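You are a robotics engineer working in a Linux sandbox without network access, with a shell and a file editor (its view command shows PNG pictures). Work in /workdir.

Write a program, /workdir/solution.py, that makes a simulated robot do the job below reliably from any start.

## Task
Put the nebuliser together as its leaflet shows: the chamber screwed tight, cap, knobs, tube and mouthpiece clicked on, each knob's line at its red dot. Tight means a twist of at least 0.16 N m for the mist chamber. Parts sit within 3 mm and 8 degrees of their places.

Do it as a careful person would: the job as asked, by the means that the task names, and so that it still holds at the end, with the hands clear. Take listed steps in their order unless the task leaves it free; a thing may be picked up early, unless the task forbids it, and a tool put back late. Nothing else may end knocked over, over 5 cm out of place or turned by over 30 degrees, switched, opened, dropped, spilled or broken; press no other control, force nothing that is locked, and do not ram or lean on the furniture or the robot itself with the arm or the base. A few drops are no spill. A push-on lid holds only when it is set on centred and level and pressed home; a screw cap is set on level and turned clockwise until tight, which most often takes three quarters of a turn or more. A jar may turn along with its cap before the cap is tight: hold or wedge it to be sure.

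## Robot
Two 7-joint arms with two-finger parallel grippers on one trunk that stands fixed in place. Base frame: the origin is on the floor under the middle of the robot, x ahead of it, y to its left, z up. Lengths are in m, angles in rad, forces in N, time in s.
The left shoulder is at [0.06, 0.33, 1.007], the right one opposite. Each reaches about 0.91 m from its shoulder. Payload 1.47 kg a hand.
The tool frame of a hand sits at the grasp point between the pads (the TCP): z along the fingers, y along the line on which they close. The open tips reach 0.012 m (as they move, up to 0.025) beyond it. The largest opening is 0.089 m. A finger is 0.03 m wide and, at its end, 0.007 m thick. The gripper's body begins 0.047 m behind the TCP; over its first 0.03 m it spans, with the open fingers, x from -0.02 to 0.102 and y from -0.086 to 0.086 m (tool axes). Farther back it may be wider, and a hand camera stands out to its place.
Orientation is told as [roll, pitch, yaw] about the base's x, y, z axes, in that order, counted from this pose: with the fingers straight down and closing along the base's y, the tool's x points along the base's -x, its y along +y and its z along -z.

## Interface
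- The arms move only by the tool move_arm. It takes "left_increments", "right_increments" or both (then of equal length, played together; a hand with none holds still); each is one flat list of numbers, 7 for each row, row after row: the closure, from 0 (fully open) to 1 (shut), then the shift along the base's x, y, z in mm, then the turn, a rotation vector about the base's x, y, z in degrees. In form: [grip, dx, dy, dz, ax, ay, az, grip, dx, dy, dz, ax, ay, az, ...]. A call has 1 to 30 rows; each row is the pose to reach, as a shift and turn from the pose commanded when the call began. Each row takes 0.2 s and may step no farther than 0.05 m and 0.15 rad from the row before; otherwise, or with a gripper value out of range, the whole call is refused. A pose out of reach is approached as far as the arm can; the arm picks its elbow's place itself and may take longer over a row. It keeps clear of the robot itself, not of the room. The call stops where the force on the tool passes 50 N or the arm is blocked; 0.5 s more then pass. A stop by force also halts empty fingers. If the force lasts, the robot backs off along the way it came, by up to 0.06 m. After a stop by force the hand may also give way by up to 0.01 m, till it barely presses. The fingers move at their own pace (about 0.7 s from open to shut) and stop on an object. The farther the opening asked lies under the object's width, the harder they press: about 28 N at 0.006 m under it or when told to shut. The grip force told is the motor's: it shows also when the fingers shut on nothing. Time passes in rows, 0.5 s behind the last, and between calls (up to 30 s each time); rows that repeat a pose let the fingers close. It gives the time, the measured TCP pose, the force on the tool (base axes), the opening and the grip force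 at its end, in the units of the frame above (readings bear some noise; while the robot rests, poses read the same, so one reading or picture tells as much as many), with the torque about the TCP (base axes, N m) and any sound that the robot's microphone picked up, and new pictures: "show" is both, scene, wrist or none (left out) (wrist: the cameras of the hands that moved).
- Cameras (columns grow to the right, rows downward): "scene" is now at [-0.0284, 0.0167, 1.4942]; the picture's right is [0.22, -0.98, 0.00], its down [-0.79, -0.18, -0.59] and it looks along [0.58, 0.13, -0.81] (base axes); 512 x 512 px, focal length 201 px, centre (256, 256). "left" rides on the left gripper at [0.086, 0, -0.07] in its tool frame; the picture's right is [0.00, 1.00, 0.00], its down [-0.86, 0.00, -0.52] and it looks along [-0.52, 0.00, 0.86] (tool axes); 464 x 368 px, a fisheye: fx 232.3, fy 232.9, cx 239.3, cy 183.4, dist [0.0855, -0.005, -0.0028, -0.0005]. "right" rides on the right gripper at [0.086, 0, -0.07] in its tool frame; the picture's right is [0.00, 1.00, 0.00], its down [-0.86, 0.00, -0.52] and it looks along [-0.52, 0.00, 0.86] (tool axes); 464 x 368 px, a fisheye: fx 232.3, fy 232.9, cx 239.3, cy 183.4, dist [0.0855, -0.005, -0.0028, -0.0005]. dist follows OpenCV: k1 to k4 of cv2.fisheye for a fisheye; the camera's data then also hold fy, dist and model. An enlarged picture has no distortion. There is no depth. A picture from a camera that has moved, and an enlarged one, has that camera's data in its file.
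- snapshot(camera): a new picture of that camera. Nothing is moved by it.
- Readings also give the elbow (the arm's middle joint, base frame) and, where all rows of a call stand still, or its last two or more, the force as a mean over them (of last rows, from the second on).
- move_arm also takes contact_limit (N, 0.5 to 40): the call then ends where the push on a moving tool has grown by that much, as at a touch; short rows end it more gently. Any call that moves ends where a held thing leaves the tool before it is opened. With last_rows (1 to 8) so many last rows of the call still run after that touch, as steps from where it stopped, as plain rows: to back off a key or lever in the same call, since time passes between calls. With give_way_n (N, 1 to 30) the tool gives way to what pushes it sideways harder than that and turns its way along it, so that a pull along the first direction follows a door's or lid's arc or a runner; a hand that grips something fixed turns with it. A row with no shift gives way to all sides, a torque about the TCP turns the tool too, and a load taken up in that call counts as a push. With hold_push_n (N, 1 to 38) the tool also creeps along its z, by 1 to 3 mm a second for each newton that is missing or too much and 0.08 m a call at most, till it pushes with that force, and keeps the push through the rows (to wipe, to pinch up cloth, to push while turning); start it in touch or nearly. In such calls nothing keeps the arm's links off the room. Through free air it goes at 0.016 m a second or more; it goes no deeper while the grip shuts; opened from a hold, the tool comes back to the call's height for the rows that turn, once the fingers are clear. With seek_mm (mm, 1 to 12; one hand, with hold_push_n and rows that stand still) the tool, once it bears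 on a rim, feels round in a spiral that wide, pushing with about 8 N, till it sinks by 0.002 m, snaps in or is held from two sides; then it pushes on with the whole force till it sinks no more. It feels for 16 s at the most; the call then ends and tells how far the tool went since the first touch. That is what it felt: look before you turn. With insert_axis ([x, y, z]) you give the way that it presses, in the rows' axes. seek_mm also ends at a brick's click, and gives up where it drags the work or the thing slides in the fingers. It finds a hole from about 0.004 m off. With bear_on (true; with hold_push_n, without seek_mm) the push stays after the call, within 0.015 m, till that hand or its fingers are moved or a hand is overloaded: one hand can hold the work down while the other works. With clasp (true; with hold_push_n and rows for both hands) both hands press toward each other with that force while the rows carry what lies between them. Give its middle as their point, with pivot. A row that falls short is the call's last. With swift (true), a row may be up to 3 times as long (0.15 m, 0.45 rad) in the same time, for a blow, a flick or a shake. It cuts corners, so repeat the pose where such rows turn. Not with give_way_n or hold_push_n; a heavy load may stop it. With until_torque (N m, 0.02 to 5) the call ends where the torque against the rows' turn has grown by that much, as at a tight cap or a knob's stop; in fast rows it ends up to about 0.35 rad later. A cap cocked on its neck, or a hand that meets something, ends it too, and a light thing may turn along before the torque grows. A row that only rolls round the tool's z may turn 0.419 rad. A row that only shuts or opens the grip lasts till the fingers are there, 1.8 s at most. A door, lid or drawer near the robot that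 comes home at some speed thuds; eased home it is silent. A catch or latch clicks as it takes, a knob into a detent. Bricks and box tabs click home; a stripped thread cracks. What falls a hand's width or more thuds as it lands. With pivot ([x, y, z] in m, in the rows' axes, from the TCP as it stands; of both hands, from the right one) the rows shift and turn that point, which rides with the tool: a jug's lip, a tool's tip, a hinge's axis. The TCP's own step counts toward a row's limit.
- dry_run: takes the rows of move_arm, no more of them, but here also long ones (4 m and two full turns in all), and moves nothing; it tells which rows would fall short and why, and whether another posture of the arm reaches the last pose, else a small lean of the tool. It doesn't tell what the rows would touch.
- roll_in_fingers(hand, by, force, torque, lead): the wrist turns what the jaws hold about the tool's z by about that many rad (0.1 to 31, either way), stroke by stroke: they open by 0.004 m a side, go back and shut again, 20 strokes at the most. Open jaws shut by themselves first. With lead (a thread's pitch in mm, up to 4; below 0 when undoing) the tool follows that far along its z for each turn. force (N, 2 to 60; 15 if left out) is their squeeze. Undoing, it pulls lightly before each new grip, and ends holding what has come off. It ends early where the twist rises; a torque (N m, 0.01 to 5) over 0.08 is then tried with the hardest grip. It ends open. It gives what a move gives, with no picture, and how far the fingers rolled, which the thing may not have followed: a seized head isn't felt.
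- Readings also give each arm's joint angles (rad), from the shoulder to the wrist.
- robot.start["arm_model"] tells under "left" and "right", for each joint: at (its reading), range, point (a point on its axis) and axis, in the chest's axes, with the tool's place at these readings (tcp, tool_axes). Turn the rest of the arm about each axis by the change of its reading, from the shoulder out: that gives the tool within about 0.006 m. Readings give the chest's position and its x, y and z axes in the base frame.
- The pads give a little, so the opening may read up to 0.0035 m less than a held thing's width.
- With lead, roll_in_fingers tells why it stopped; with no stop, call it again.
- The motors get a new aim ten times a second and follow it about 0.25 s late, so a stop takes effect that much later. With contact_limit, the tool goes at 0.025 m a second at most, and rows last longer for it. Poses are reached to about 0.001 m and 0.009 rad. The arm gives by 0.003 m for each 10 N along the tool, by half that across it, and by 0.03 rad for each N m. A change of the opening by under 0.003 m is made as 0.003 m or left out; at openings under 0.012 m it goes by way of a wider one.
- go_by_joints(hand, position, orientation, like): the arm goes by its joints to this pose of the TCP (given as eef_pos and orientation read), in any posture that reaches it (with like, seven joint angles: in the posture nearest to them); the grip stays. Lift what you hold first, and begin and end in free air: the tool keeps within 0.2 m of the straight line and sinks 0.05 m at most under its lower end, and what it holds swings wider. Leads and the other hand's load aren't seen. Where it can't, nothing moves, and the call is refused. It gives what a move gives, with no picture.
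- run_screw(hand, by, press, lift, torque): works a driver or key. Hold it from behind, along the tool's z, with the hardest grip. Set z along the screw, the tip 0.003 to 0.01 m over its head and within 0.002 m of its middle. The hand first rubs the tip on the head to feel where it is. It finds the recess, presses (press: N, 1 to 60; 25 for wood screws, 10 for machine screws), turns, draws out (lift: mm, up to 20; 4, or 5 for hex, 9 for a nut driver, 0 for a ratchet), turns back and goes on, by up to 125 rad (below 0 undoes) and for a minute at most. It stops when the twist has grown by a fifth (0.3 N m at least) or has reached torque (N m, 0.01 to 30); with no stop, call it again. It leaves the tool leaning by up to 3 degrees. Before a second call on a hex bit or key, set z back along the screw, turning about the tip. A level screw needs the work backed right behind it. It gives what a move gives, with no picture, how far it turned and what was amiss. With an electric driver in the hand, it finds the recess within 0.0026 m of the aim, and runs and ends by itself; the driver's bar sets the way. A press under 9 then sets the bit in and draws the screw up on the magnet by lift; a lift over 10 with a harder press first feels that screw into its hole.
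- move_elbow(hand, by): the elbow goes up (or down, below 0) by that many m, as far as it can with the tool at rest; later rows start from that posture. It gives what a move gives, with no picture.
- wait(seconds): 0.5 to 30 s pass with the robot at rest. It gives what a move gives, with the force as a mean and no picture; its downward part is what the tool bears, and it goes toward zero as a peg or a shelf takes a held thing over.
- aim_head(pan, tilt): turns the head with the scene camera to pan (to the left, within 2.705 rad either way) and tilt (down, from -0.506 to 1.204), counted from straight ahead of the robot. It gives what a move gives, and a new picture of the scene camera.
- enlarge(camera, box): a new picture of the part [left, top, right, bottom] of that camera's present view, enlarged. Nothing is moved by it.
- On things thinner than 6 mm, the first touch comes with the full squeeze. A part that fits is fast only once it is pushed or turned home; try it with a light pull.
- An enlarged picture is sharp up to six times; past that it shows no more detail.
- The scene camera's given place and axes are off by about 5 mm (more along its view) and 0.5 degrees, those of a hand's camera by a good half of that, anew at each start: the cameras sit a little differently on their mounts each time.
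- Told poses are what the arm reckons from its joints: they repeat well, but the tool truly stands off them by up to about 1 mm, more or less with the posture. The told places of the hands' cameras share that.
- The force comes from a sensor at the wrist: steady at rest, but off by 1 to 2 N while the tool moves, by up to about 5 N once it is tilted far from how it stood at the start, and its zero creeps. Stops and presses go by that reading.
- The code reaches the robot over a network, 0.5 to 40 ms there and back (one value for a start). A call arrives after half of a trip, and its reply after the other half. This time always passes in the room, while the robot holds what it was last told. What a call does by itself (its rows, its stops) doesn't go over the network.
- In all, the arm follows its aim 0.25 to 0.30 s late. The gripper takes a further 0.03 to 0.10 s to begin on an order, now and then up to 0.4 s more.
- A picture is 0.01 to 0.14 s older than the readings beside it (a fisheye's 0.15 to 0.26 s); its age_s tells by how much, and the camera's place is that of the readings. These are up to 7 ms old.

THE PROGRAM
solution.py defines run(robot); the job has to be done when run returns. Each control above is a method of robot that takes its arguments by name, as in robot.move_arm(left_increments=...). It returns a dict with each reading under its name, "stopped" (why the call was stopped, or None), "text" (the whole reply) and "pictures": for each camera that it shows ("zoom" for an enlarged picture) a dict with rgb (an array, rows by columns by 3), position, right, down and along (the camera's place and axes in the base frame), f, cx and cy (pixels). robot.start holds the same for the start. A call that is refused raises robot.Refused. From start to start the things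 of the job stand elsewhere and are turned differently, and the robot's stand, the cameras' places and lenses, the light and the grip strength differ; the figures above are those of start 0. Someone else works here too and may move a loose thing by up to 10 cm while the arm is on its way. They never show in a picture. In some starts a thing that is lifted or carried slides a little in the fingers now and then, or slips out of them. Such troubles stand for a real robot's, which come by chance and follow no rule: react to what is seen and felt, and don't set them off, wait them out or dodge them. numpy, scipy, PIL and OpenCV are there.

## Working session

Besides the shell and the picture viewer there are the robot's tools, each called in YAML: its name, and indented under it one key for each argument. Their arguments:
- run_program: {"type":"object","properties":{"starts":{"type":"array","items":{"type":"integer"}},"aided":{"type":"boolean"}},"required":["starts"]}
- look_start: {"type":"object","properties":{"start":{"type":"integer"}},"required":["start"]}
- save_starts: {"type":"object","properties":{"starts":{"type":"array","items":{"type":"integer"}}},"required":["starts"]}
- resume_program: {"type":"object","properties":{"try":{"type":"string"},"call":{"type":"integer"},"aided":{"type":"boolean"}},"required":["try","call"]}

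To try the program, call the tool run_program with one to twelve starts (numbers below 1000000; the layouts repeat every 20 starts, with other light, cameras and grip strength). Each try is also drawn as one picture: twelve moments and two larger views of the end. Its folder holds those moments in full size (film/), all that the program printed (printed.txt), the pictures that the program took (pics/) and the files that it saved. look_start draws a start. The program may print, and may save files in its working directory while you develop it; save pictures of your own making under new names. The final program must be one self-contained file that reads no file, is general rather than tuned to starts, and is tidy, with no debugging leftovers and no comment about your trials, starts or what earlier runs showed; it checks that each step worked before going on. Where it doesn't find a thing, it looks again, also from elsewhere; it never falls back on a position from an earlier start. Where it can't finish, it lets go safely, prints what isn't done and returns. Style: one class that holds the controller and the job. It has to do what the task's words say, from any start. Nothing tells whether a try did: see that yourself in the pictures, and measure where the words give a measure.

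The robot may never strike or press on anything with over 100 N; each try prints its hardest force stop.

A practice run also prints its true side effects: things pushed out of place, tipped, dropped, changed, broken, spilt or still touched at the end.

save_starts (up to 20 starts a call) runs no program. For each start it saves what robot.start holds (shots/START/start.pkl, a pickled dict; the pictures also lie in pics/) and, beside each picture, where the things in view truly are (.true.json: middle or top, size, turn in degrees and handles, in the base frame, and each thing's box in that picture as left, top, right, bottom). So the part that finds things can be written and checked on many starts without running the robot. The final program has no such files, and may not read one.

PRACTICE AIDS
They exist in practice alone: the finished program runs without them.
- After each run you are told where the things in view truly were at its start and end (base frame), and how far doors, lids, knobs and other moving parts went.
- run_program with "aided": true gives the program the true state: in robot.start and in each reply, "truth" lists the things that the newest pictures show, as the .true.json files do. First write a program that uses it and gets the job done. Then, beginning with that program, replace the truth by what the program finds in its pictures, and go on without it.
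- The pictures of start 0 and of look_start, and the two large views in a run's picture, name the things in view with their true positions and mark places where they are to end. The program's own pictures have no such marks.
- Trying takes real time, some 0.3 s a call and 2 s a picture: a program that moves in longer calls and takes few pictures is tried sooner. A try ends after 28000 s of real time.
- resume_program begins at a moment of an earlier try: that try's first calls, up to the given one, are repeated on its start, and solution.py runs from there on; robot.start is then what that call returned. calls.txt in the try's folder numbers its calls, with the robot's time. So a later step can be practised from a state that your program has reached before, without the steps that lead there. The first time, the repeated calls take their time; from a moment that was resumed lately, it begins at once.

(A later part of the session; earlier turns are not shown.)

```bash
cd /workdir && sed -n 308,615p src/c_job.py
```

```text
            guesses = [frame(along * ray) @ pose @ frame(axes=turn("z", step * k))
                       for along in depths for k in range(-2, 3)]
            pose, _ = best_pose(view, BASE, guesses, shifts, covers)
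        pose, share = fit_pose([view], BASE, pose, [3, 3, 3, 0.0005 * depth, 0.0005 * depth, 0.03], covers)
        return pose if share > 0.5 else None

    def feel_base(self, pose):
        """Touch the top of the base lightly; returns its pose at the true height."""
        touch = fingertips_on(carry(pose, [22, 3, BASE_TOP]), -20 * SIDES[self.hand])
        self.move(raised(touch, 35), opening=7, rest=4)
        touched = self.move(raised(touch, -25), pace=2.5, contact_limit=3)
        height = self.tool()[2, 3] - touch[2, 3]
        self.move(raised(self.tool(), 50))
        if not touched:
            raise Trouble("the base is not to be felt")
        return raised(pose, height)

    def calibrate(self):
        """From views of the base and a touch, find how the camera sits on the hand; returns the base's pose."""
        marks = np.array([(-8, 64, 52), (-8, 18, 52), (28, 50, 56), (0, -45, 52), (0, -45, 68)], float)
        sights = []
        for bearing, tilt, back in ((10, 20, 70), (-30, 38, 40), (-70, 25, 60), (-30, 10, 100)):
            bearing *= SIDES[self.hand]
            point = carry(self.base, [0, 0, 110]) + turn("z", bearing) @ [-back, 0, 0]
            self.move(leaning(point, bearing, tilt, FULL_OPENING), opening=FULL_OPENING, rest=3)
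            view = self.look_at_base(10)
            pose = self.match_base(view, 28, 20)
            if pose is not None:
                sights.append((view, pose))
        if len(sights) < 3:
            raise Trouble("the base is not where it seemed to be")
        felt = self.feel_base(frame(sights[0][1][:3, 3], turn("z", heading(sights[0][1]))))
        slack = np.array([30, 30, 0.2, 0.002, 0.002, 0.2, 2.5, 2.5, 7, 0.005, 0.005, 0.005])

        def misfit(amounts):
            base, mount = nudged(felt, (amounts * slack)[:6]), nudged(np.eye(4), (amounts * slack)[6:])
            errors = [project(view, carry(base, marks), view.told @ mount) - project(view, carry(pose, marks))
                      for view, pose in sights]
            return np.r_[amounts, np.ravel(errors) / 0.7]

        result = least_squares(misfit, np.zeros(12))
        if np.std(result.fun) > 2.5:
            raise Trouble("the views of the base do not agree")
        self.mounts[self.hand] = nudged(np.eye(4), (result.x * slack)[6:])
        return nudged(felt, (result.x * slack)[:6] * [1, 1, 1, 0, 0, 1])

    def overlook(self, middle):
        """A wide view from above a point, with the board's colour in it."""
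        self.use("left" if middle[1] > 0 else "right")
        point = [np.clip(middle[0] - 45, 625, 700), middle[1], self.board[2, 3] + 190]
        self.hover(leaning(point, 0, 20, FULL_OPENING))
        view = self.look(middle, 250)
        return view, np.median(sample(view.rgb, project(view, self.surfaces(view)[0][::20])), axis=0)

    def surfaces(self, view):
        """Places in view on the board, on the base and on the table around the board."""
        spread = grid(BOARD_HALF.max() + 140, 2)
        places = carry(self.board, spread)
        pixels = project(view, places)
        seen = ((pixels > 15) & (pixels < np.array(view.rgb.shape[1::-1]) - 15)).all(axis=1)
        off_board = (abs(spread[:, :2]) - BOARD_HALF).max(axis=1)
        on_table = (spread[:, 0] > -BOARD_HALF[0] - 16) & (spread[:, 0] < BOARD_HALF[0] + 50)
        off_base = (abs(carry(np.linalg.inv(self.base), places)[:, :2]) - BASE_HALF).max(axis=1)
        return (places[seen & (off_board < 0) & (off_base > 5)], places[seen & (off_base < 0)] + UP * BASE_TOP,
                places[seen & (off_board > 5) & on_table] - UP * BOARD_THICKNESS)

    def sightings(self, view, ground, item, places, attitudes):
        """Scores and poses for the part resting in one of the attitudes at a place that has its colour."""
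        if not len(places):
            return
        paint = likeness(view, ground, item.tint) * view.open
        scale = view.f / np.linalg.norm(places.mean(axis=0) - view.pose[:3, 3])
        soft = cv2.GaussianBlur(paint, (0, 0), 0.6 * item.radius * scale)
        pixels = np.clip(project(view, places + UP * item.height / 2), 0, np.array(soft.shape[::-1]) - 1).astype(int)
        places = places[soft[pixels[:, 1], pixels[:, 0]] > 0.15]
        cells = np.rint(places / 60)
        for cell in np.unique(cells, axis=0):
            near = places[(cells == cell).all(axis=1)]
            guesses = [resting(item, near.mean(axis=0), axes) for axes in attitudes]
            pose, _ = best_pose(view, item.shape, guesses, near - near.mean(axis=0), paint=paint)
            pose, score = best_pose(view, item.shape, [pose], grid(4, 0.7), paint=paint)
            yield score, item, pose

    def survey(self, middle):
        """Look over the board around a point and note where the loose parts stand."""
        view, ground = self.overlook(middle)
        places = self.surfaces(view)[0]
        sightings = [sighting for item in self.to_do()
                     for sighting in self.sightings(view, ground, item, places, [self.base[:3, :3]])]
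        found = {}
        for score, item, pose in sorted(sightings, key=lambda sighting: -sighting[0]):
            free = all(apart(pose, other) > item.radius + PARTS[name].radius - 3 for name, other in found.items())
            if score > 0.3 and free and item.name not in found:
                found[item.name] = pose
        self.loose.update(found)
        return found

    def look_round(self, item, middle):
        """Close views of a point from four sides."""
        self.use("left" if middle[1] > 0 else "right")
        bearing = bearing_of(middle - self.shoulder())
        views = []
        for offset, tilt in (((25, 0, 55), 8), ((-50, 95, 60), 22), ((-120, 0, 50), 45), ((-50, -95, 60), 22)):
            self.hover(leaning(middle + turn("z", bearing) @ offset, bearing, tilt, FULL_OPENING))
            views.append(self.look(middle, max(item.radius, item.height / 2) + 28))
        return views

    def examine(self, item, middle, views):
        """The pose of a part whose middle is near the point, however it lies, and how well the views agree with it."""
        covers = self.covers(item) + [(BASE + HOUSING, self.base)]
        shifts = np.vstack([grid(7.5, 1.5) + UP * height for height in range(-8, 13, 4)])
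        rough, fine = [], []
        for axes in ATTITUDES:
            pose = frame(middle - axes[:, 2] * item.height / 2, axes)
            each = np.array([match(view, item.shape, pose, shifts, coarse=True) for view in views])
            scores = each.sum(axis=0) + each.max(axis=1).sum()
            rough.append((-scores.max() - 9 * (slant(pose) < 1), frame(shifts[scores.argmax()]) @ pose))
        for _ in range(5):
            guess = cheapest(rough)[1]
            rough = [found for found in rough if abs(found[1][:3, 2] @ guess[:3, 2]) < 0.95]
            for pose in (guess, flipped(item, guess)):
                shifted = views
                for windows in ((3, 2.5, 2, 1.5, 1), (1.5, 1, 0.7), (0.6, 0.5)):
                    pose, _ = fit_pose(shifted, item.shape, pose, [3, 3, 3, 0.2, 0.2, 0.2], covers, windows)
                    shifted = [aligned(view, item.shape, pose, covers) for view in views]
                share = np.sort([agreement(view, item.shape, pose, covers) for view in shifted]) @ [0.1, 0.3, 0.3, 0.3]
                facing = [max(0, unit(pose[:3, 3] - view.pose[:3, 3]) @ pose[:3, 2] - 0.2) for view in views]
                hollow = [agreement(view, item.mouth, pose) - 0.45 if item.mouth else 0 for view in shifted]
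                fine.append((-share - np.dot(facing, hollow), pose, share))
        return cheapest(fine)[1:]

    def strays(self, item, spot, view, ground):
        """Scores and poses for a lost part around a spot, from all in the view that known things do not account for."""
        known = [carry(pose, envelope(other)) for other, pose in self.things(item)]
        base = [carry(self.base, np.vstack([grid(1, 2) * [*BASE_HALF + 2, 0] + UP * z for z in (0, BASE_TOP)]))]
        for places, covers, doubt in zip(self.surfaces(view), (known + base, known, known + base), (0, 0.15, 0.2)):
            places = places[np.linalg.norm((places - spot[:3, 3]) * LEVEL, axis=1) < 200]
            for score, _, pose in self.sightings(blanked(view, covers), ground, item, places, ATTITUDES):
                yield score - doubt - apart(pose, spot) / 2500, pose

    def suspects(self, item):
        """Poses that a lost part may have, the likelier ones first."""
        start = self.board if self.left_at is None else self.left_at
        if apart(start, self.seat(item)) < 8:
            yield self.seat(item)
        spots = [self.board @ frame((x, y, 0)) for x, y in product((-70, 110), (0, 150, -150, 340, -340))]
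        found, tried = [], []
        for spot in [start] + sorted(spots, key=lambda spot: apart(spot, start)) + [None]:
            if spot is not None:
                found += self.strays(item, spot, *self.overlook(spot[:3, 3]))
            for score, pose in sorted(found, key=lambda stray: -stray[0]):
                middle = middle_of(item, pose)
                if (score > 0.23 or spot is None) and all(np.linalg.norm(middle - at) > 15 for at in tried):
                    tried.append(middle)
                    yield pose

    def search(self, item):
        """Look everywhere for a lost part, and note where and how it lies."""
        pose, best = None, 0.35
        for guess in islice(self.suspects(item), 12):
            self.loose[item.name], middle = guess, middle_of(item, guess)
            try:
                seen, share = self.examine(item, middle, self.look_round(item, middle))
            finally:
                del self.loose[item.name]
            if share > best:
                pose, best = seen, share
            if share > 0.52:
                break
        if pose is None:
            raise Trouble(f"the {item.name} is not to be seen")
        if item.reversible and slant(pose) > 100:
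            pose = flipped(item, pose)
        if slant(pose) < 7:
            pose = tipped(pose, middle_of(item, pose), np.cross(pose[:3, 2], UP))
        drop = min(self.board[2, 3] - lowest(item, pose) + np.array([-BOARD_THICKNESS, 0, BASE_TOP]), key=abs)
        self.loose[item.name] = raised(pose, drop if abs(drop) < 3 and apart(pose, self.seat(item)) > 5 else 0)
        self.park()

    def find(self, item):
        """Look for a loose part around where it last stood, and else everywhere; returns its pose."""
        stood = item.name in self.loose and slant(self.loose[item.name]) < 5
        self.left_at = self.loose.pop(item.name, self.left_at)
        if not stood or item.name not in self.survey(self.left_at[:3, 3]):
            self.search(item)
            self.overlook(self.loose[item.name][:3, 3])
            if apart(self.loose[item.name], self.seat(item)) < 15:
                self.find_base()
        return self.measure(item) if item.period and slant(self.loose[item.name]) < 5 else self.loose[item.name]

    def measure(self, item):
        """Take a close look at a loose part and note its exact pose."""
        pose = self.loose[item.name]
        view, covers = self.look_at(item, pose), self.covers(item)
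        pose, _ = best_pose(view, item.shape, [pose], grid(8, 1), covers)
        if item.period:
            guesses = [pose @ frame(axes=turn("z", angle)) for angle in range(0, item.period, 6)]
            pose, _ = best_pose(view, item.shape, guesses, grid(3, 0.75), covers)
        pose, share = fit_pose([view], item.shape, pose, [3, 3, 0, 0, 0, 0.2 * bool(item.period)], covers)
        if share < 0.35:
            raise Trouble(f"the {item.name} is not where it was")
        self.loose[item.name] = pose
        return pose

    def seen_from_above(self, view, item, guess, reach=2.5):
        """The part's pose in a view from the working hand, given its height and its lean."""
        shape, covers = item.gripped if item is self.held else item.shape, self.covers(item)
        pose, _ = best_pose(view, shape, [guess], grid(reach, 0.5), covers)
        return fit_pose([view], shape, pose, [1, 1, 0, 0, 0, 0.1 * bool(item.period)], covers)

    def seen_from_side(self, view, item, guess, reach):
        """The part's pose in a view from the idle hand, which tells its height and its lean well."""
        ray = unit((guess[:3, 3] - view.pose[:3, 3]) * [1, 1, 0])
        covers = self.covers(item) + [(BASE, self.base)]
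        pose, _ = best_pose(view, item.shape, [guess], grid(reach, 0.5, np.cross(ray, UP), UP), covers)
        slack = np.zeros((6, 3))
        slack[:3, 0], slack[:3, 1], slack[3:, 2] = np.cross(ray, UP), UP, 0.03 * self.tool()[:3, 1]
        return fit_pose([view], item.shape, pose, slack, covers, windows=(0.8, 0.6, 0.5, 0.4))

    def check_hold(self):
        """See whether the held part has slid or turned in the fingers, and note how it sits now."""
        def refined(guess, least):
            seen, clear = self.seen_from_side(side, item, guess, 4)
            step = step_between(guess, seen)
            if clear > 0.5 and max(np.linalg.norm(step[3:]) / 0.016, abs(step[2])) > least:
                guess = raised(tipped(guess, carry(guess, [0, 0, 0.7 * item.height]), step[3:]), step[2])
            seen, share = self.seen_from_above(own, item, guess)
            return seen if share > 0.35 else guess, share + clear

        item, tool = self.held, self.tool()
        pose = tool @ self.hold
        own, side = self.look_at(item, pose), self.look_at(item, pose, 25, OTHER[self.hand])
        shifts = grid(12, 0.5, turn("z", heading(tool))[:, 0], UP)
        angles = np.linspace(-0.45, 0.45, 19)
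        guesses = [tipped(pose, carry(pose, [0, 0, item.pinch + 4]), angle * tool[:3, 1]) for angle in angles]
        leeway = np.ones((7, 15))
        scores = np.array([match(own, item.gripped, guess, shifts)
                           + cv2.dilate(match(side, item.gripped, guess, shifts).reshape(49, 49), leeway).ravel()
                           for guess in guesses])
        scores -= 0.01 * np.linalg.norm(shifts, axis=1) + 0.3 * abs(angles)[:, None]
        angle, shift = np.unravel_index(scores.argmax(), scores.shape)
        (kept, kept_merit), (slid, slid_merit) = refined(pose, 2.5), refined(frame(shifts[shift]) @ guesses[angle], 0)
        self.hold = np.linalg.inv(tool) @ (slid if slid_merit > kept_merit + 0.25 else kept)

    def find_base(self):
        """Look widely for the base, with the parts on it, after it may have been moved."""
        view = self.look_at_base(110)
        whole = BASE + [piece for item in self.fitted for piece in placed(item.shape, item.seat)]
        covers = [(PARTS[name].shape, pose) for name, pose in self.loose.items()]
        guesses = [self.base @ frame(axes=turn("z", angle)) for angle in range(-44, 45, 2)]
        pose, _ = best_pose(view, whole, guesses, grid(110, 2), covers)
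        pose, share = fit_pose([view], whole, pose, [2, 2, 0, 0, 0, 0.03], covers)
        if share > 0.35:
            self.base = pose

    def find_seat(self, item):
        """Look at the base, and at the part that takes this one, for the exact seat."""
        view = self.look_at_base()
        pose = self.match_base(view, 8, 0)
        if pose is None:
            self.find_base()
            raise Trouble("the base is not where it was")
        ray = carry(pose @ item.seat, [0, 0, item.entry]) - view.pose[:3, 3]
        self.base = frame(ray * (self.base[2, 3] - pose[2, 3]) / ray[2]) @ pose
        if not item.mate:
            return self.seat(item)
        mate = PARTS[item.mate]
        pose, share = self.seen_from_above(self.look_at(mate, self.seat(mate)), mate, self.seat(mate))
        if share < 0.4:
            raise Trouble(f"the {mate.name} is not in its place")
        return frame(pose[:3, 3] - self.seat(mate)[:3, 3]) @ self.seat(item)

    # Taking and putting down

    def awkwardness(self, hand, tool, item, opening):
        """How bad a tool pose is for the arm, its wrist and the room around the hand, and how like one that failed."""
        points, wrist = carry(tool, hand_points(opening)), carry(tool, [WRIST])
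        ahead, _, above = carry(np.linalg.inv(self.board), wrist[0])
        if min(np.hypot(min(0, ahead + BOARD_HALF[0] + 45), max(0, above)), self.clearance(wrist, item)) < WRIST_RADIUS:
            return np.inf
        strain, aside = abs(self.strain(tool, hand)), abs(self.aside(tool, hand))
        room = min(self.clearance(points, item), self.before_leaflet(points))
        unlike = [np.linalg.norm(step_between(tool, other) / np.repeat([20, 0.5], 3)) for other in self.mishaps]
        return ((strain / 8) ** 2 + max(0, strain - 35) ** 2 / 4 + (aside / 40) ** 2 + max(0, aside - 150) ** 2
                + max(0, 6 - room) ** 2 / 2 + 40 * np.exp(-np.square(unlike)).sum())

    def choose_grasp(self, item, pose):
        """The cost, hand and tool pose of the grasp that best suits both taking the part and setting it on."""
        choices = []
        for bearing, tilt in product(range(-120, 121, 10), (20, 27, 34)):
            off_axis = abs(wrapped(bearing - heading(pose), 180))
            take = leaning(carry(pose, [0, 0, item.pinch]), bearing, tilt, item.width)
            put = leaning(carry(self.seat(item), [0, 0, item.pinch]), bearing + self.spin(item, pose), tilt, item.width)
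            for hand in SIDES:
                cost = (self.awkwardness(hand, take, item, item.width + 20)
                        + self.awkwardness(hand, put, item, item.width + 12)
                        + tilt / 10 + (item.period == 180) * max(0, 38 - off_axis) + (hand != self.hand))
                choices.append((cost, hand, take))
        return cheapest(choices)

    def choose_turnover(self, item, pose):
        """The cost, hand, tool pose and form of the grasp that best takes a part to put it down nearer to upright."""
        choices = [(np.inf, None, None, None)]
        for flaw, form, take in pinches(item, pose):
            cost, hand = min((flaw + self.awkwardness(hand, take, item, form.width + 20), hand) for hand in SIDES)
            if cost < cheapest(choices)[0]:
                hold = np.linalg.inv(take) @ squared(item, pose, take)
                left = min((slant(put @ hold) for put in landings(form, hold)), default=np.inf)
```

```bash
cd /workdir && cat src/a_geo.py
```

```text
"""Puts the nebuliser together in the order of its leaflet.

The base and the parts are found by laying the edges of their shapes on the camera pictures. One hand takes each
part and lowers it by feel while the camera of the other watches from the side; the part is then pressed until it
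clicks or screwed tight, and looked over. A step that fails is taken up again from wherever it has left the part.

Lengths are in millimetres, and poses are 4 x 4 matrices in the robot's base frame.
"""
from functools import lru_cache
from itertools import islice, product
from types import SimpleNamespace

import cv2
import numpy as np
from scipy.optimize import least_squares
from scipy.spatial.transform import Rotation

UP = np.array([0.0, 0.0, 1.0])
LEVEL = 1 - UP
FULL_OPENING = 89
WRIST = np.array([-76, 0, -247])
WRIST_RADIUS = 50


def altered(record, **changes):
    return SimpleNamespace(**dict(vars(record), **changes))


def cheapest(choices):
    """Of tuples that begin with a cost, the one with the least."""
    return min(choices, key=lambda choice: choice[0])


def unit(vector):
    return vector / np.maximum(np.linalg.norm(vector, axis=-1, keepdims=True), 1e-9)


def turn(axis, degrees):
    return Rotation.from_euler(axis, degrees, degrees=True).as_matrix()


def frame(origin=(0, 0, 0), axes=None):
    pose = np.eye(4)
    pose[:3, 3] = origin
    if axes is not None:
        pose[:3, :3] = axes
    return pose


def carry(pose, points):
    return np.asarray(points) @ pose[:3, :3].T + pose[:3, 3]


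def nudged(pose, step):
    """The pose shifted by step[:3] and turned about its origin by the vector step[3:]."""
    return frame(pose[:3, 3] + step[:3], Rotation.from_rotvec(step[3:]).as_matrix() @ pose[:3, :3])


def lathe(profile, place=None, marked=(), clear=False):
    """A turned piece. Its (radius, height) profile runs outward, up and back in.

    marked lists the corners that show even where they are not on the outline.
    """
    profile = np.array(profile, float)
    low = profile[:, 1].min() - 1
    cells = np.rint((profile - [0, low]) * 10).astype(np.int32)
    solid = np.zeros(cells.max(axis=0)[::-1] + 10, np.uint8)
    if not clear:
        cv2.fillPoly(solid, [cells], 1)
    place = np.eye(4) if place is None else place
    return SimpleNamespace(profile=profile, low=low, marked=marked, place=place,
                           back=np.linalg.inv(place), solid=cv2.erode(solid, np.ones((5, 5))) > 0)


def placed(shape, pose):
    """The pieces of a shape, moved to a pose."""
    return [altered(piece, place=pose @ piece.place, back=np.linalg.inv(pose @ piece.place)) for piece in shape]


def piece_edges(piece, eye, spacing):
    """Points and tangents of the edges that a turned piece shows to an eye."""
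    eye = carry(piece.back, eye)
    reach, bearing = np.hypot(eye[0], eye[1]), np.arctan2(eye[1], eye[0])
    corners = piece.profile
    sides = np.diff(corners, axis=0)
    normals = unit(sides[:, ::-1] * [1, -1])
    points, tangents = [np.zeros((0, 3))], [np.zeros((0, 3))]
    for i in range(1, len(corners) - 1):
        radius, height = corners[i]
        angle = np.linspace(0, 2 * np.pi, max(20, int(2 * np.pi * radius / spacing)), endpoint=False)
        before, after = (n[0] * (reach * np.cos(angle - bearing) - radius) + n[1] * (eye[2] - height) > 0
                         for n in normals[i - 1:i + 1])
        if i in piece.marked:
            angle = angle[before | after]
        else:
            angle = angle[(before != after) & (normals[i - 1] @ sides[i] < 0)]
        cos, sin = np.cos(angle), np.sin(angle)
        points.append(np.column_stack([radius * cos, radius * sin, np.full_like(cos, height)]))
        tangents.append(np.column_stack([-sin, cos, np.zeros_like(cos)]))
    for corner, side, normal in zip(corners, sides, normals):
        count = int(np.linalg.norm(side) / spacing)
        if normal[0] < 0.05 or not count:
            continue
        grazing = (corner[0] - normal[1] * (eye[2] - corner[1]) / normal[0]) / max(reach, 1e-6)
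        if abs(grazing) >= 1:
            continue
        along = corner + np.outer((np.arange(count) + 0.5) / count, side)
        for angle in bearing + np.arccos(grazing) * np.array([-1, 1]):
            plane = np.array([[np.cos(angle), np.sin(angle), 0], UP])
            points.append(along @ plane)
            tangents.append(np.tile(unit(side) @ plane, (count, 1)))
    return carry(piece.place, np.vstack(points)), np.vstack(tangents) @ piece.place[:3, :3].T


def hidden(shape, points, eye):
    """Which points the shape hides from the eye, all in the shape's own frame."""
    rays = points[:, None] + unit(eye - points)[:, None] * np.arange(0.8, 90, 1.5)[:, None]
    blocked = np.zeros(len(points), bool)
    for piece in shape:
        local = carry(piece.back, rays)
        rows = np.clip((local[..., 2] - piece.low) * 10 + 0.5, 0, piece.solid.shape[0] - 1)
        columns = np.clip(np.hypot(local[..., 0], local[..., 1]) * 10 + 0.5, 0, piece.solid.shape[1] - 1)
        blocked |= piece.solid[rows.astype(int), columns.astype(int)].any(axis=1)
    return blocked


def make_view(picture, mount=np.eye(4), offset=0):
    """A picture with its camera; mount and offset tell how the camera and its arm stand off their told places."""
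    axes = np.column_stack([picture["right"], picture["down"], picture["along"]])
    told = frame(np.asarray(picture["position"]) * 1000 + offset, Rotation.from_matrix(axes).as_matrix())
    rgb = np.asarray(picture["rgb"], np.float32)
    return SimpleNamespace(rgb=cv2.GaussianBlur(rgb, (0, 0), 0.8), told=told, pose=told @ mount, f=picture["f"],
                           centre=np.array([picture["cx"], picture["cy"]]) - 0.5,
                           open=np.pad(np.ones_like(rgb[4:-4, 4:-4, 0]), 4), fields={})


def blanked(view, clouds):
    """The view without the places that these clouds of points take up in it."""
    free = view.open.copy()
    for points in clouds:
        cv2.fillConvexPoly(free, cv2.convexHull(project(view, points).astype(np.int32)), 0)
    return altered(view, open=free, fields={})


def project(view, points, camera=None):
    local = carry(np.linalg.inv(view.pose if camera is None else camera), points)
    return local[..., :2] / np.maximum(local[..., 2:], 1) * view.f + view.centre


def sample(image, pixels):
    flat = pixels.reshape(len(pixels), -1, 2).astype(np.float32)
    values = cv2.remap(image, flat, None, cv2.INTER_LINEAR, borderMode=cv2.BORDER_REPLICATE)
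    return values.reshape(pixels.shape[:-1] + image.shape[2:])


def finger_reach(opening):
    """How far the fingertips stand beyond the TCP at this opening."""
    return np.interp(opening, [0, 20, 35, 50, 65, 78, 89], [25, 25.8, 25.2, 23.4, 20.5, 16.5, 12])


def finger_box(opening, side):
    """Corners of the room that one finger takes up, in the tool frame."""
    return [(x, side * (opening / 2 + out), finger_reach(opening) - back)
            for x in (-17.5, 17.5) for back in (-2, 55) for out in (-1, 10 + 0.5 * back)]


def outline(view, shape, pose, spacing=1.0, covers=()):
    """The shape's visible edge points in its own frame, with their pixels and picture normals."""
    eye = carry(np.linalg.inv(pose), view.pose[:3, 3])
    points, tangents = map(np.vstack, zip(*(piece_edges(piece, eye, spacing) for piece in shape)))
    keep = ~hidden(shape, points, eye)
    for cover, place in covers:
        back = np.linalg.inv(place)
        keep &= ~hidden(cover, carry(back @ pose, points), carry(back, view.pose[:3, 3]))
    points, tangents = points[keep], tangents[keep]
    pixels = project(view, carry(pose, points))
    along = unit(project(view, carry(pose, points + 0.05 * tangents)) - pixels)
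    return points, pixels, along[:, ::-1] * [1, -1]


def nearest_edges(view, pixels, normals, window):
    """Offsets along the normals to the clearest colour edges nearby, and how clear these are."""
    span = int(np.ceil(window)) + 2
    steps = np.arange(-span, span + 0.1, 0.5)
    strip = pixels[:, None] + normals[:, None] * steps[:, None]
    sideways = (normals[:, ::-1] * [1, -1])[:, None]
    colours = sum(sample(view.rgb, strip + k * sideways) for k in (-1.5, 0, 1.5)) / 3
    slope = np.linalg.norm(colours[:, 2:] - colours[:, :-2], axis=2)
    left, middle, right = slope[:, :-2], slope[:, 1:-1], slope[:, 2:]
    steps = steps[2:-2]
    merit = np.sqrt(middle) * np.exp(-0.5 * (steps / window) ** 2) * ((middle >= left) & (middle > right))
    best = np.arange(len(pixels)), merit.argmax(axis=1)
    bend = np.minimum(left[best] - 2 * middle[best] + right[best], -1e-6)
    offsets = steps[best[1]] + np.clip(0.25 * (left[best] - right[best]) / bend, -0.25, 0.25)
    return offsets, np.clip((middle[best] - 2) / 6, 0, 1) * (merit[best] > 0)


def edge_rows(view, shape, pose, window, covers=()):
    """Weighted linear equations for a step of the shape's pose, and how well each edge point agrees."""
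    points, pixels, normals = outline(view, shape, pose, covers=covers)
    seen = sample(view.open, pixels) > 0.5 if len(points) else []
    if sum(seen) < 12:
        return np.zeros((0, 6)), np.zeros(0), np.zeros(0)
    points, pixels, normals = points[seen], pixels[seen], normals[seen]
    scale = view.f / np.linalg.norm(carry(pose, points.mean(axis=0)) - view.pose[:3, 3])
    window = max(window * scale, 1.5)
    offsets, clarity = nearest_edges(view, pixels, normals, window)
    steps = np.diag([1e-2] * 3 + [1e-4] * 3)
    moved = [project(view, carry(nudged(pose, step), points)) for step in steps]
    slopes = ((np.array(moved) - pixels) * normals).sum(axis=2).T / np.diag(steps)
    weights = np.sqrt(clarity) / (1 + (2 * offsets / window) ** 2) / np.hypot(1.0, 0.15 * scale)
    return slopes * weights[:, None], offsets * weights, clarity * (abs(offsets) < max(0.35 * scale, 1.0))


def fit_pose(views, shape, guess, slack, covers=(), windows=(1.5, 1.0, 0.7, 0.5, 0.4, 0.4)):
    """Lay the shape's edges on those in the views; returns the pose and the share that agrees.

    The columns of slack are the ways in which, and how far, the guess may be wrong.
    """
    slack = np.diag(slack) if np.ndim(slack) == 1 else slack
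    amounts, pose, share = np.zeros(slack.shape[1]), guess, 0.0
    for window in windows:
        slopes, offsets, agree = map(np.concatenate, zip(*(edge_rows(v, shape, pose, window, covers) for v in views)))
        if not len(offsets):
            return pose, 0.0
        slopes = slopes @ slack
        amounts += np.linalg.solve(slopes.T @ slopes + np.eye(len(amounts)), slopes.T @ offsets - amounts)
        pose, share = nudged(guess, slack @ amounts), agree.mean()
    return pose, share


def agreement(view, shape, pose, covers=()):
    """The share of the shape's visible edges that lie on edges in the view."""
    agree = edge_rows(view, shape, pose, 0.5, covers)[2]
    return agree.mean() if len(agree) else 0.0


def edge_field(view, blur):
    """Per pixel, how clearly (up to 1) and across which direction the colour changes."""
    soft = cv2.GaussianBlur(view.rgb, (0, 0), blur)
    across, down = (cv2.Sobel(soft, cv2.CV_32F, *order) * blur / 8 for order in ((1, 0), (0, 1)))
    tensor = np.dstack([(across * across).sum(axis=2), (across * down).sum(axis=2), (down * down).sum(axis=2)])
    power = tensor[..., 0] + tensor[..., 2]
    around = cv2.dilate(power, np.ones((2 * int(1.5 * blur) + 1,) * 2))
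    return np.dstack([tensor[..., 0] - tensor[..., 2], 2 * tensor[..., 1]]) / (around + 9)[..., None]


def likeness(view, ground, tint):
    """Per pixel, how well its colour, taken against the board's, agrees with the tint."""
    red, green, blue = np.moveaxis(np.log((view.rgb + 8) / (ground + 8)), -1, 0)
    light = np.maximum(np.maximum(red, green), blue)
    spread = 0.09 + 0.3 * np.hypot(*tint[:2])
    hue = np.exp(-0.5 * ((red - green - tint[0]) ** 2 + (blue - green - tint[1]) ** 2) / spread ** 2)
    stands_out = np.clip(np.maximum(light / 0.3, np.hypot(red - green, blue - green) / 0.25) - 0.3, 0, 1)
    return (hue * stands_out * np.exp(-0.5 * ((light - tint[2]) / 0.6) ** 2)).astype(np.float32)


def match(view, shape, pose, shifts, covers=(), paint=None, coarse=False):
    """For each shift of the pose, how well the view shows the shape's edges.

    With paint, the shape also has to be filled with it, and edges that all run one way count less.
    """
    scale = view.f / np.linalg.norm(pose[:3, 3] - view.pose[:3, 3])
    blur = max(round((2.8 if coarse else 1.4) * scale) / 2, 1.0)
    if blur not in view.fields:
        view.fields[blur] = np.dstack([edge_field(view, blur) * view.open[..., None], view.open])
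    points, _, normals = outline(view, shape, pose, 2.0, covers)
    if len(points) < 12:
        return np.zeros(len(shifts))
    pixels = project(view, carry(pose, points) + shifts[:, None])
    wanted = np.column_stack([normals[:, 0] ** 2 - normals[:, 1] ** 2, 2 * normals[:, 0] * normals[:, 1]])
    found = sample(view.fields[blur], pixels)
    count = np.maximum(found[..., 2:].sum(axis=1), len(points) / 2)
    support = (found[..., :2] * wanted).sum(axis=2) / count
    scores = support.sum(axis=1)
    if paint is None:
        return scores
    one_way = np.linalg.norm((support - scores[:, None] * found[..., 2] / count) @ wanted, axis=1)
    filled = sample(paint, 0.8 * pixels + 0.2 * pixels.mean(axis=1, keepdims=True)).mean(axis=1)
    return (scores - 0.7 * one_way) * np.sqrt(filled)


def best_pose(view, shape, guesses, shifts, covers=(), paint=None):
    """Of the guessed poses, each moved by each shift, the one that the view shows best, and its score."""
    scores = np.array([match(view, shape, guess, shifts, covers, paint) for guess in guesses])
    guess, shift = np.unravel_index(scores.argmax(), scores.shape)
    return frame(shifts[shift]) @ guesses[guess], scores.max()


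def aligned(view, shape, pose, covers):
    """The view with its camera shifted by the little that lays the shape, at this pose, on the picture."""
    across = view.pose[:3, :2]
    seen, _ = best_pose(view, shape, [pose], grid(2.5, 0.5, *across.T), covers)
    seen, _ = fit_pose([view], shape, seen, np.vstack([across, np.zeros((3, 2))]), covers, windows=(0.6,))
    return altered(view, pose=frame(pose[:3, 3] - seen[:3, 3]) @ view.pose)


def grid(reach, step, first=(1, 0, 0), second=(0, 1, 0)):
    """Shifts that cover a square in the plane of two directions."""
    ticks = np.arange(-reach, reach + step / 2, step)
    return np.stack(np.meshgrid(ticks, ticks), axis=-1).reshape(-1, 2) @ np.array([first, second], float)


def bearing_of(vector):
    return np.degrees(np.arctan2(vector[1], vector[0]))


def heading(pose):
    """The bearing of a pose's x axis, in degrees."""
    return bearing_of(pose[:3, 0])


def slant(pose):
    """How far a pose's z axis is off the vertical, in degrees."""
    return np.degrees(np.arccos(np.clip(pose[2, 2], -1, 1)))


def wrapped(angle, period=360):
    return (angle + period / 2) % period - period / 2


def pinch_point(tool, opening):
    """The point between the fingertips, near their lower corner, with which parts are taken."""
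    return carry(tool, [-9, 0, finger_reach(opening)])


def leaning(point, bearing, tilt, opening):
    """The tool pose with the fingertips at the point, leaning toward the bearing, the camera ahead of them."""
    axes = turn("z", bearing) @ turn("y", -tilt) @ np.diag([1.0, -1, -1])
    return frame(point - pinch_point(frame(axes=axes), opening), axes)


def fingertips_on(point, bearing):
    """The tool pose in which the lower corner of the nearly shut fingers rests on the point."""
    return leaning(point, bearing, 25, 7) @ frame((5.5, 0, 0))


def upright_tilt(hold):
    """The tool's tilt at which a part with this pose in the tool frame stands upright."""
    return np.degrees(np.arctan2(hold[0, 2], -hold[2, 2]))


def tilt_of(tool):
    return np.degrees(np.arcsin(tool[2, 0]))


def raised(pose, height):
    return frame(height * UP) @ pose


def swung(pose, centre, degrees):
    """The pose turned about the vertical through the centre."""
    return frame(centre, turn("z", degrees)) @ frame(-centre) @ pose


def step_between(start, goal):
    return np.r_[goal[:3, 3] - start[:3, 3], Rotation.from_matrix(goal[:3, :3] @ start[:3, :3].T).as_rotvec()]


def route(poses, pace):
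    """Poses along straight lines through the given ones, at most a pace apart."""
    way = [poses[0]]
    for start, goal in zip(poses, poses[1:]):
        step = step_between(start, goal)
        count = int(max(np.linalg.norm(step[:3]) / pace, np.linalg.norm(step[3:]) / 0.12)) + 1
        way += [nudged(start, step * (i + 1) / count) for i in range(count)]
    return way


def apart(first, second):
    """The level distance between two poses."""
    return np.linalg.norm(first[:2, 3] - second[:2, 3])


@lru_cache
def hand_points(opening):
    """Points on the fingers, the gripper's body and its camera, in the tool frame."""
    fingers = [(x, side * (opening / 2 + out), finger_reach(opening) - back)
               for x in (-15, 0, 15) for side in (-1, 1) for back in (0, 12, 25, 45) for out in (0, 7 + 0.4 * back)]
    body = [(x, y, z) for x in (-20, 20) for y in np.linspace(-86, 86, 9) for z in (-47, -75)]
    wrist = [(45 * np.cos(angle), 45 * np.sin(angle), z)
             for angle in np.arange(1.5, 5, 0.8) for z in range(-250, -90, 25)]
    return np.vstack([fingers, body, wrist, grid(1, 0.5) * [32, 35, 0] + [70, 0, -47]])


def stretch(shoulder, tool):
    """How far the wrist is from the shoulder with the tool at this pose."""
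    way = shoulder - carry(tool, WRIST * UP)
    along = way @ tool[:3, 2]
    return np.hypot(along, np.linalg.norm(way - along * tool[:3, 2]) + WRIST[0])


def tipped(pose, pivot, rotation):
    """The pose turned by the rotation vector about the pivot."""
    return frame(pivot, Rotation.from_rotvec(rotation).as_matrix()) @ frame(-pivot) @ pose
```

```bash
cd /workdir && cat src/z_dev.py x3.py; cat ed.py; ls runs/037_start43 | head -50; tail -40 runs/037_start43/log.txt
```

```text
import pickle, time, traceback, base64, zlib
np.set_printoptions(precision=2, suppress=True, linewidth=200)
D = None; LIMIT = 1150
SAID = []
def fmt(p): return '%s yaw %.1f sl %.1f' % (np.round(p[:3, 3], 2), heading(p), slant(p))
def log(*a):
    with open('log.txt', 'a') as f: print(*a, file=f)
_fit = fit_pose
def fit_pose(views, shape, guess, slack, covers=(), **k):
    pose, share = _fit(views, shape, guess, slack, covers, **k)
    who = traceback.extract_stack()[-2].name
    names = ['nebuliser base'] if shape is BASE or shape[0] is BASE[0] else [n for n, p in PARTS.items() if p.shape is shape or p.gripped is shape]
    name = min(names, key=lambda n: np.linalg.norm(np.array(D.T[n]['centre']) * 1000 - pose[:3, 3]) if n in D.T else 0) if names else '?'
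    t = D.T.get(name)
    log('   fit', D.n, who, name, '%.2f' % share, fmt(pose), 'step', step_between(guess, pose) * [1, 1, 1, 57, 57, 57], t and ('TRUE', t['centre'][:2], t['foot_top_z'][0], t['yaw'] + 90, t['tilt']))
    v = views[-1]; im = cv2.resize(v.rgb.astype(np.uint8), None, fx=2, fy=2)
    for u in [u for u in outline(v, shape, pose, 1.5, covers)[1] if sample(v.open, u[None])[0]]: cv2.circle(im, tuple(np.rint((u * 2 + .5) * 8).astype(int)), 10, (255, 0, 255), -1, cv2.LINE_AA, 3)
    cv2.imwrite('d%04d_%s.jpg' % (D.n, who), cv2.resize(im, None, fx=.5, fy=.5, interpolation=cv2.INTER_AREA)[:, :, ::-1])
    return pose, share
class Dev(Assembler):
    n = 0
    def call(s, control, **a):
        r = Assembler.call(s, control, **a); s.n += 1
        if s.n > LIMIT: raise RuntimeError('dev limit')
        for x in r.get('truth') or []: s.T[x['name']] = x
        who = '/'.join(f.name for f in traceback.extract_stack()[-5:-1] if f.name not in ('run', 'move', 'fit'))
        if 'left_eef_pos' in r:
            extra = {k: v for k, v in r.items() if not k.startswith(('left_', 'right_', 'chest', 'head', 'stopped')) and 'allow' not in k and 'so far' not in k and k not in ('t', 'text', 'pictures', 'truth')}
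            log(s.n, 't%.0f' % r['t'], who, s.hand[0], fmt(s.tool()), 'L', s.load()[[0, 1, 2, 5]], 'w %.1f %.0f' % (s.reading('grip_width') * 1000, s.reading('finger_force')), (r['stopped'] or '')[:150], extra or '')
        elif control == 'enlarge':
            p = dict(r['pictures']['zoom']); p['rgb'] = cv2.imencode('.png', p['rgb'])[1]
            pickle.dump(dict(pic=p, who=who, T=s.T, state=s.dump()), open('v%04d.pkl' % s.n, 'wb'))
        if s.held and r.get('truth') is not None and s.held.name in s.T:
            t = s.T[s.held.name]; log('      held', s.n, 't%.1f' % s.state['t'], 'off', np.round(np.array(t['centre']) * 1000 - carry(s.tool() @ s.hold, [0, 0, s.held.height / 2]), 1) if s.hold is not None else '', 'tilt', t['tilt'], 'yaw', t['yaw'] + 90, 'seen' if s.held.name in [x['name'] for x in r['truth']] else 'stale')
        return r
    def dump(s):
        d = {k: v for k, v in vars(s).items() if k not in ('robot', 'lenses', 'T', 'state', 'n')}
        d['fitted'] = [i.name for i in s.fitted]; d['held'] = s.held and s.held.name
        d['state'] = {k: v for k, v in s.state.items() if k.startswith(('left_', 'right_'))}
        return d
    def fit(s, item):
        log('=====', item.name, 'after call', s.n); pickle.dump(s.dump(), open('s%04d.pkl' % s.n, 'wb'))
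        try: return Assembler.fit(s, item)
        except Trouble as e:
            log('!!!!! TROUBLE', e); SAID.append(str(e))
            if SAID.count(str(e)) > (0 if 'be seen' in str(e) else 4): raise RuntimeError('dev stop: ' + str(e))
            raise
    def spot_base(s):
        Assembler.spot_base(s)
        c = project(make_view(s.state['pictures']['scene']), carry(s.board, [290, 0, 130])).astype(int)
        cv2.imwrite('leaflet.jpg', s.call('enlarge', camera='scene', box=[*(c - 55).tolist(), *(c + 55).tolist()])['pictures']['zoom']['rgb'][:, :, ::-1])
    def calibrate(s):
        b = Assembler.calibrate(s); log('   calib', s.hand, fmt(b), step_between(np.eye(4), s.mounts[s.hand]) * [1, 1, 1, 57, 57, 57]); return b
    def lower(s, seat):
        r = Assembler.lower(s, seat); log('   lowered', s.held.name, r, 'gap %.1f' % s.gap(seat)); return r
    def prepare(s):
        if not RESUME: Assembler.prepare(s)
    def examine(s, item, *a):
        global fit_pose
        keep, fit_pose = fit_pose, _fit
        pose, share = Assembler.examine(s, item, *a); fit_pose = keep; vars(s).pop('dbg', 0)
        log('   examine', s.n, item.name, middle_of(item, pose), 'sl %.0f dir %.0f share %.2f' % (slant(pose), bearing_of(pose[:3, 2]), share), s.T.get(item.name, {}).get('centre'), s.T.get(item.name, {}).get('tilt'))
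        return pose, share
    def pick(s, item, pose, take):
        log('   pick', s.n, item.name, s.hand, 'w', item.width, fmt(pose), 'bearing %.0f tilt %.0f effort %.0f' % (heading(take), tilt_of(take), s.effort(item, pose)))
        return Assembler.pick(s, item, pose, take)
    def survey(s, *a, **k):
        f = Assembler.survey(s, *a, **k); log('   survey', {n: np.round(p[:2, 3]).tolist() + [round(slant(p))] for n, p in f.items()}); return f
def run(robot):
    global D
    extra = 0
    if RESUME:
        if 'left_eef_pos' not in robot.start: robot.start = robot.wait(seconds=0.5); extra += 1
        robot.start['pictures'] = {h: robot.snapshot(camera=h)['pictures'][h] for h in SIDES}; extra += 2
    D = s = Dev(robot); s.T = {}; s.n = extra
    if RESUME:
        d = pickle.loads(zlib.decompress(base64.b64decode(RESUME))); d.pop('state'); s.n += d.pop('at')
        vars(s).update(d); s.fitted = [PARTS[n] for n in s.fitted]; s.held = s.held and PARTS[s.held]
    try: (globals().get('experiment') or Dev.run)(s)
    finally: print('END t', s.state['t'], 'calls', s.n, 'fitted', len(s.fitted))

def experiment(s):
    s.attempt(s.prepare); s.prepare = None; del s.prepare
    rng = np.random.default_rng(int(s.base[1, 3] * 100))
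    drops = set(rng.choice(list(PARTS)[:4], 1, replace=False)) | set(rng.choice(list(PARTS)[4:], 3, replace=False))
    log('DROPS', drops)
    plain = Assembler.set_on
    def set_on(s, item):
        if item.name in drops:
            drops.remove(item.name)
            f = rng.uniform(0.05, 0.8)
            p = s.tool()[:3, 3] * (1 - f) + f * (s.seat(item)[:3, 3] + [-50, 0, item.entry + 50]); p[2] = max(p[2], 850 + item.pinch)
            s.travel(leaning(p, heading(s.tool()), rng.choice([22, 30, 40]), item.width))
            s.move(opening=s.let_go().width + 8, rest=6)
            raise Trouble('injected drop of ' + item.name)
        plain(s, item)
    Assembler.set_on = set_on
    Dev.prepare = lambda s: None
    s.run()
def sub(f,*pairs):
    s=open(f).read()
    for a,b in zip(pairs[::2],pairs[1::2]):
        assert s.count(a)==1,(s.count(a),a)
        s=s.replace(a,b)
    open(f,'w').write(s)
def method(f,name,new,indent='    '):
    import re
    s=open(f).read()
    m=re.search(r'^%sdef %s\(.*?(?=^%s(def |# |class )|^[A-Za-z#]|\Z)'%(indent,name,indent),s,re.S|re.M)
    tail=re.search(r'\n*\Z',m.group(0)).group(0)
    open(f,'w').write(s[:m.start()]+(new.strip('\n')+tail if new else '')+s[m.end():])
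A,B,C,Z='src/a_geo.py','src/b_parts.py','src/c_job.py','src/z_dev.py'
calls.txt
d0007_match_base.jpg
d0009_match_base.jpg
d0011_match_base.jpg
d0013_match_base.jpg
d0021_match_base.jpg
d0023_match_base.jpg
d0025_match_base.jpg
d0027_match_base.jpg
d0037_measure.jpg
d0042_seen_from_above.jpg
d0045_match_base.jpg
d0049_seen_from_above.jpg
d0049_seen_from_side.jpg
d0122_measure.jpg
d0126_seen_from_above.jpg
d0130_match_base.jpg
d0134_seen_from_above.jpg
d0134_seen_from_side.jpg
d0146_seen_from_side.jpg
d0147_seen_from_above.jpg
d0154_measure.jpg
d0158_seen_from_above.jpg
d0161_match_base.jpg
d0165_seen_from_above.jpg
d0165_seen_from_side.jpg
d0199_find_base.jpg
d0212_seen_from_side.jpg
d0213_seen_from_above.jpg
d0218_measure.jpg
d0221_measure.jpg
d0225_seen_from_above.jpg
d0228_match_base.jpg
d0232_seen_from_above.jpg
d0232_seen_from_side.jpg
d0260_find_base.jpg
d0261_measure.jpg
d0274_seen_from_side.jpg
d0275_seen_from_above.jpg
d0296_find_base.jpg
d0297_measure.jpg
d0301_measure.jpg
d0304_measure.jpg
d0308_seen_from_above.jpg
d0311_match_base.jpg
d0315_seen_from_above.jpg
d0315_seen_from_side.jpg
d0342_find_base.jpg
d0343_measure.jpg
d0354_seen_from_side.jpg
807 t2034 hover/travel/play l [733.1 282.1 848.2] yaw -12.1 sl 157.8 L [-0.5   0.2   0.3  -0.05] w 88.4 0  
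809 t2038 hover/travel/play l [639.2 203.9 838.3] yaw -11.9 sl 135.1 L [-0.7   0.2   0.7  -0.08] w 88.4 0  
811 t2041 hover/travel/play l [692.8  96.2 858.3] yaw -12.3 sl 158.1 L [-0.2   0.2   0.2  -0.06] w 88.4 0  
   examine 812 ribbed tube [762.89 173.48 775.52] sl 161 dir 88 share 0.20 [0.738, 0.176, 0.763] 91
813 t2067 hover/travel/play l [741.8 159.3 862.4] yaw -14.1 sl 171.7 L [ 0.1   0.2   0.1  -0.03] w 88.4 0  
815 t2070 hover/travel/play l [728.9 260.1 859.1] yaw -13.9 sl 158.3 L [ 0.    0.1   0.4  -0.04] w 88.4 0  
817 t2073 hover/travel/play l [633.2 186.5 849.8] yaw -14.5 sl 134.9 L [-0.8   0.2   0.6  -0.08] w 88.4 0  
819 t2076 hover/travel/play l [683.3  75.5 908.4] yaw -14.1 sl 157.7 L [-0.5   0.    0.3  -0.03] w 88.4 0  
   examine 820 ribbed tube [743.48 158.48 783.21] sl 159 dir -160 share 0.24 [0.738, 0.176, 0.763] 91
821 t2100 hover/travel/play l [724.5 124.3 903.3] yaw -17.2 sl 172.2 L [ 0.1   0.2   0.1  -0.03] w 88.4 0  
823 t2103 hover/travel/play l [726.1 223.2 909.2] yaw -17.2 sl 158.1 L [-0.3   0.4   0.5  -0.06] w 88.4 0  
825 t2106 hover/travel/play l [625.7 154.7 899.5] yaw -16.8 sl 134.7 L [-0.7   0.2   0.4  -0.06] w 88.4 0  
827 t2110 hover/travel/play l [668.9  41.7 909.6] yaw -17.6 sl 158.3 L [-0.5   0.2   0.5  -0.04] w 88.4 0  
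   examine 828 ribbed tube [734.99 114.72 846.26] sl 177 dir 136 share 0.22 [0.738, 0.176, 0.763] 91
829 t2140 hover/travel/play l [664.8 416.3 830.8] yaw 8.4 sl 171.8 L [-0.3  -0.1   0.1  -0.02] w 88.4 0  
831 t2143 hover/travel/play l [572.3 499.2 837.3] yaw 8.2 sl 158.1 L [-0.4   0.1   0.1  -0.04] w 88.4 0  
833 t2146 hover/travel/play l [537.1 397.7 827.1] yaw 8.0 sl 134.9 L [-0.9  -0.1   0.3  -0.06] w 88.4 0  
835 t2150 hover/travel/play l [599.4 311.2 837.2] yaw 8.0 sl 157.9 L [-0.2  -0.1   0.1  -0.03] w 88.4 0  
   examine 836 ribbed tube [629.38 409.4  758.36] sl 94 dir -102 share 0.34 [0.738, 0.176, 0.763] 91
837 t2176 hover/travel/play l [722.4 117.6 902.4] yaw -17.5 sl 172.0 L [-0.4   0.1   0.   -0.03] w 88.4 0  
839 t2179 hover/travel/play l [709.5 221.7 909.8] yaw -18.0 sl 158.1 L [-0.5   0.2   0.5  -0.04] w 88.4 0  
841 t2182 hover/travel/play l [609.1 154.6 899.2] yaw -17.5 sl 135.1 L [-0.9   0.3   0.5  -0.07] w 88.4 0  
843 t2186 hover/travel/play l [651.3  40.9 908.9] yaw -17.8 sl 157.9 L [-0.5   0.3   0.4  -0.05] w 88.4 0  
   examine 844 ribbed tube [728.57 113.88 842.86] sl 158 dir 80 share 0.21 [0.738, 0.176, 0.763] 91
845 t2214 hover/travel/play l [658.7 400.6 840. ] yaw 6.8 sl 172.2 L [-0.2   0.    0.1  -0.02] w 88.4 0  
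847 t2217 hover/travel/play l [568.5 487.2 847. ] yaw 6.7 sl 157.9 L [-0.6  -0.1   0.2  -0.04] w 88.4 0  
849 t2221 hover/travel/play l [540.8 386.9 836.1] yaw 7.0 sl 135.0 L [-1.   -0.1   0.4  -0.05] w 88.4 0  
851 t2224 hover/travel/play l [591.6 297.1 846.9] yaw 6.6 sl 158.1 L [-0.6   0.1   0.   -0.05] w 88.4 0  
   examine 852 ribbed tube [629.73 401.92 775.94] sl 160 dir 0 share 0.35 [0.738, 0.176, 0.763] 91
853 t2253 hover/travel/play l [675.8 395.9 841.5] yaw 6.2 sl 172.0 L [-0.1  -0.2  -0.2  -0.03] w 88.4 0  
855 t2256 hover/travel/play l [586.8 482.2 847.4] yaw 5.7 sl 158.0 L [-0.6   0.    0.   -0.04] w 88.4 0  
857 t2259 hover/travel/play l [541.1 381.1 838.7] yaw 6.3 sl 134.8 L [-1.1   0.1   0.5  -0.08] w 88.4 0  
859 t2262 hover/travel/play l [607.7 293.6 848.1] yaw 6.2 sl 158.3 L [-0.5   0.1   0.1  -0.05] w 88.4 0  
   examine 860 ribbed tube [635.7  398.24 765.13] sl 1 dir 65 share 0.25 [0.738, 0.176, 0.763] 91
861 t2290 hover/travel/play l [659.1 368.8 837. ] yaw 3.8 sl 171.8 L [-0.4   0.    0.2  -0.02] w 88.4 0  
863 t2293 hover/travel/play l [575.  458.  842.8] yaw 3.7 sl 158.1 L [-0.7   0.    0.2  -0.05] w 88.4 0  
865 t2296 hover/travel/play l [542.1 361.6 833.2] yaw 3.4 sl 134.9 L [-1.    0.    0.9  -0.07] w 88.4 0  
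867 t2300 hover/travel/play l [587.5 268.7 843.4] yaw 3.9 sl 158.0 L [-0.5  -0.2   0.4  -0.03] w 88.4 0  
   examine 868 ribbed tube [632.89 365.31 776.93] sl 119 dir -155 share 0.12 [0.738, 0.176, 0.763] 91
!!!!! TROUBLE the ribbed tube is not to be seen
```

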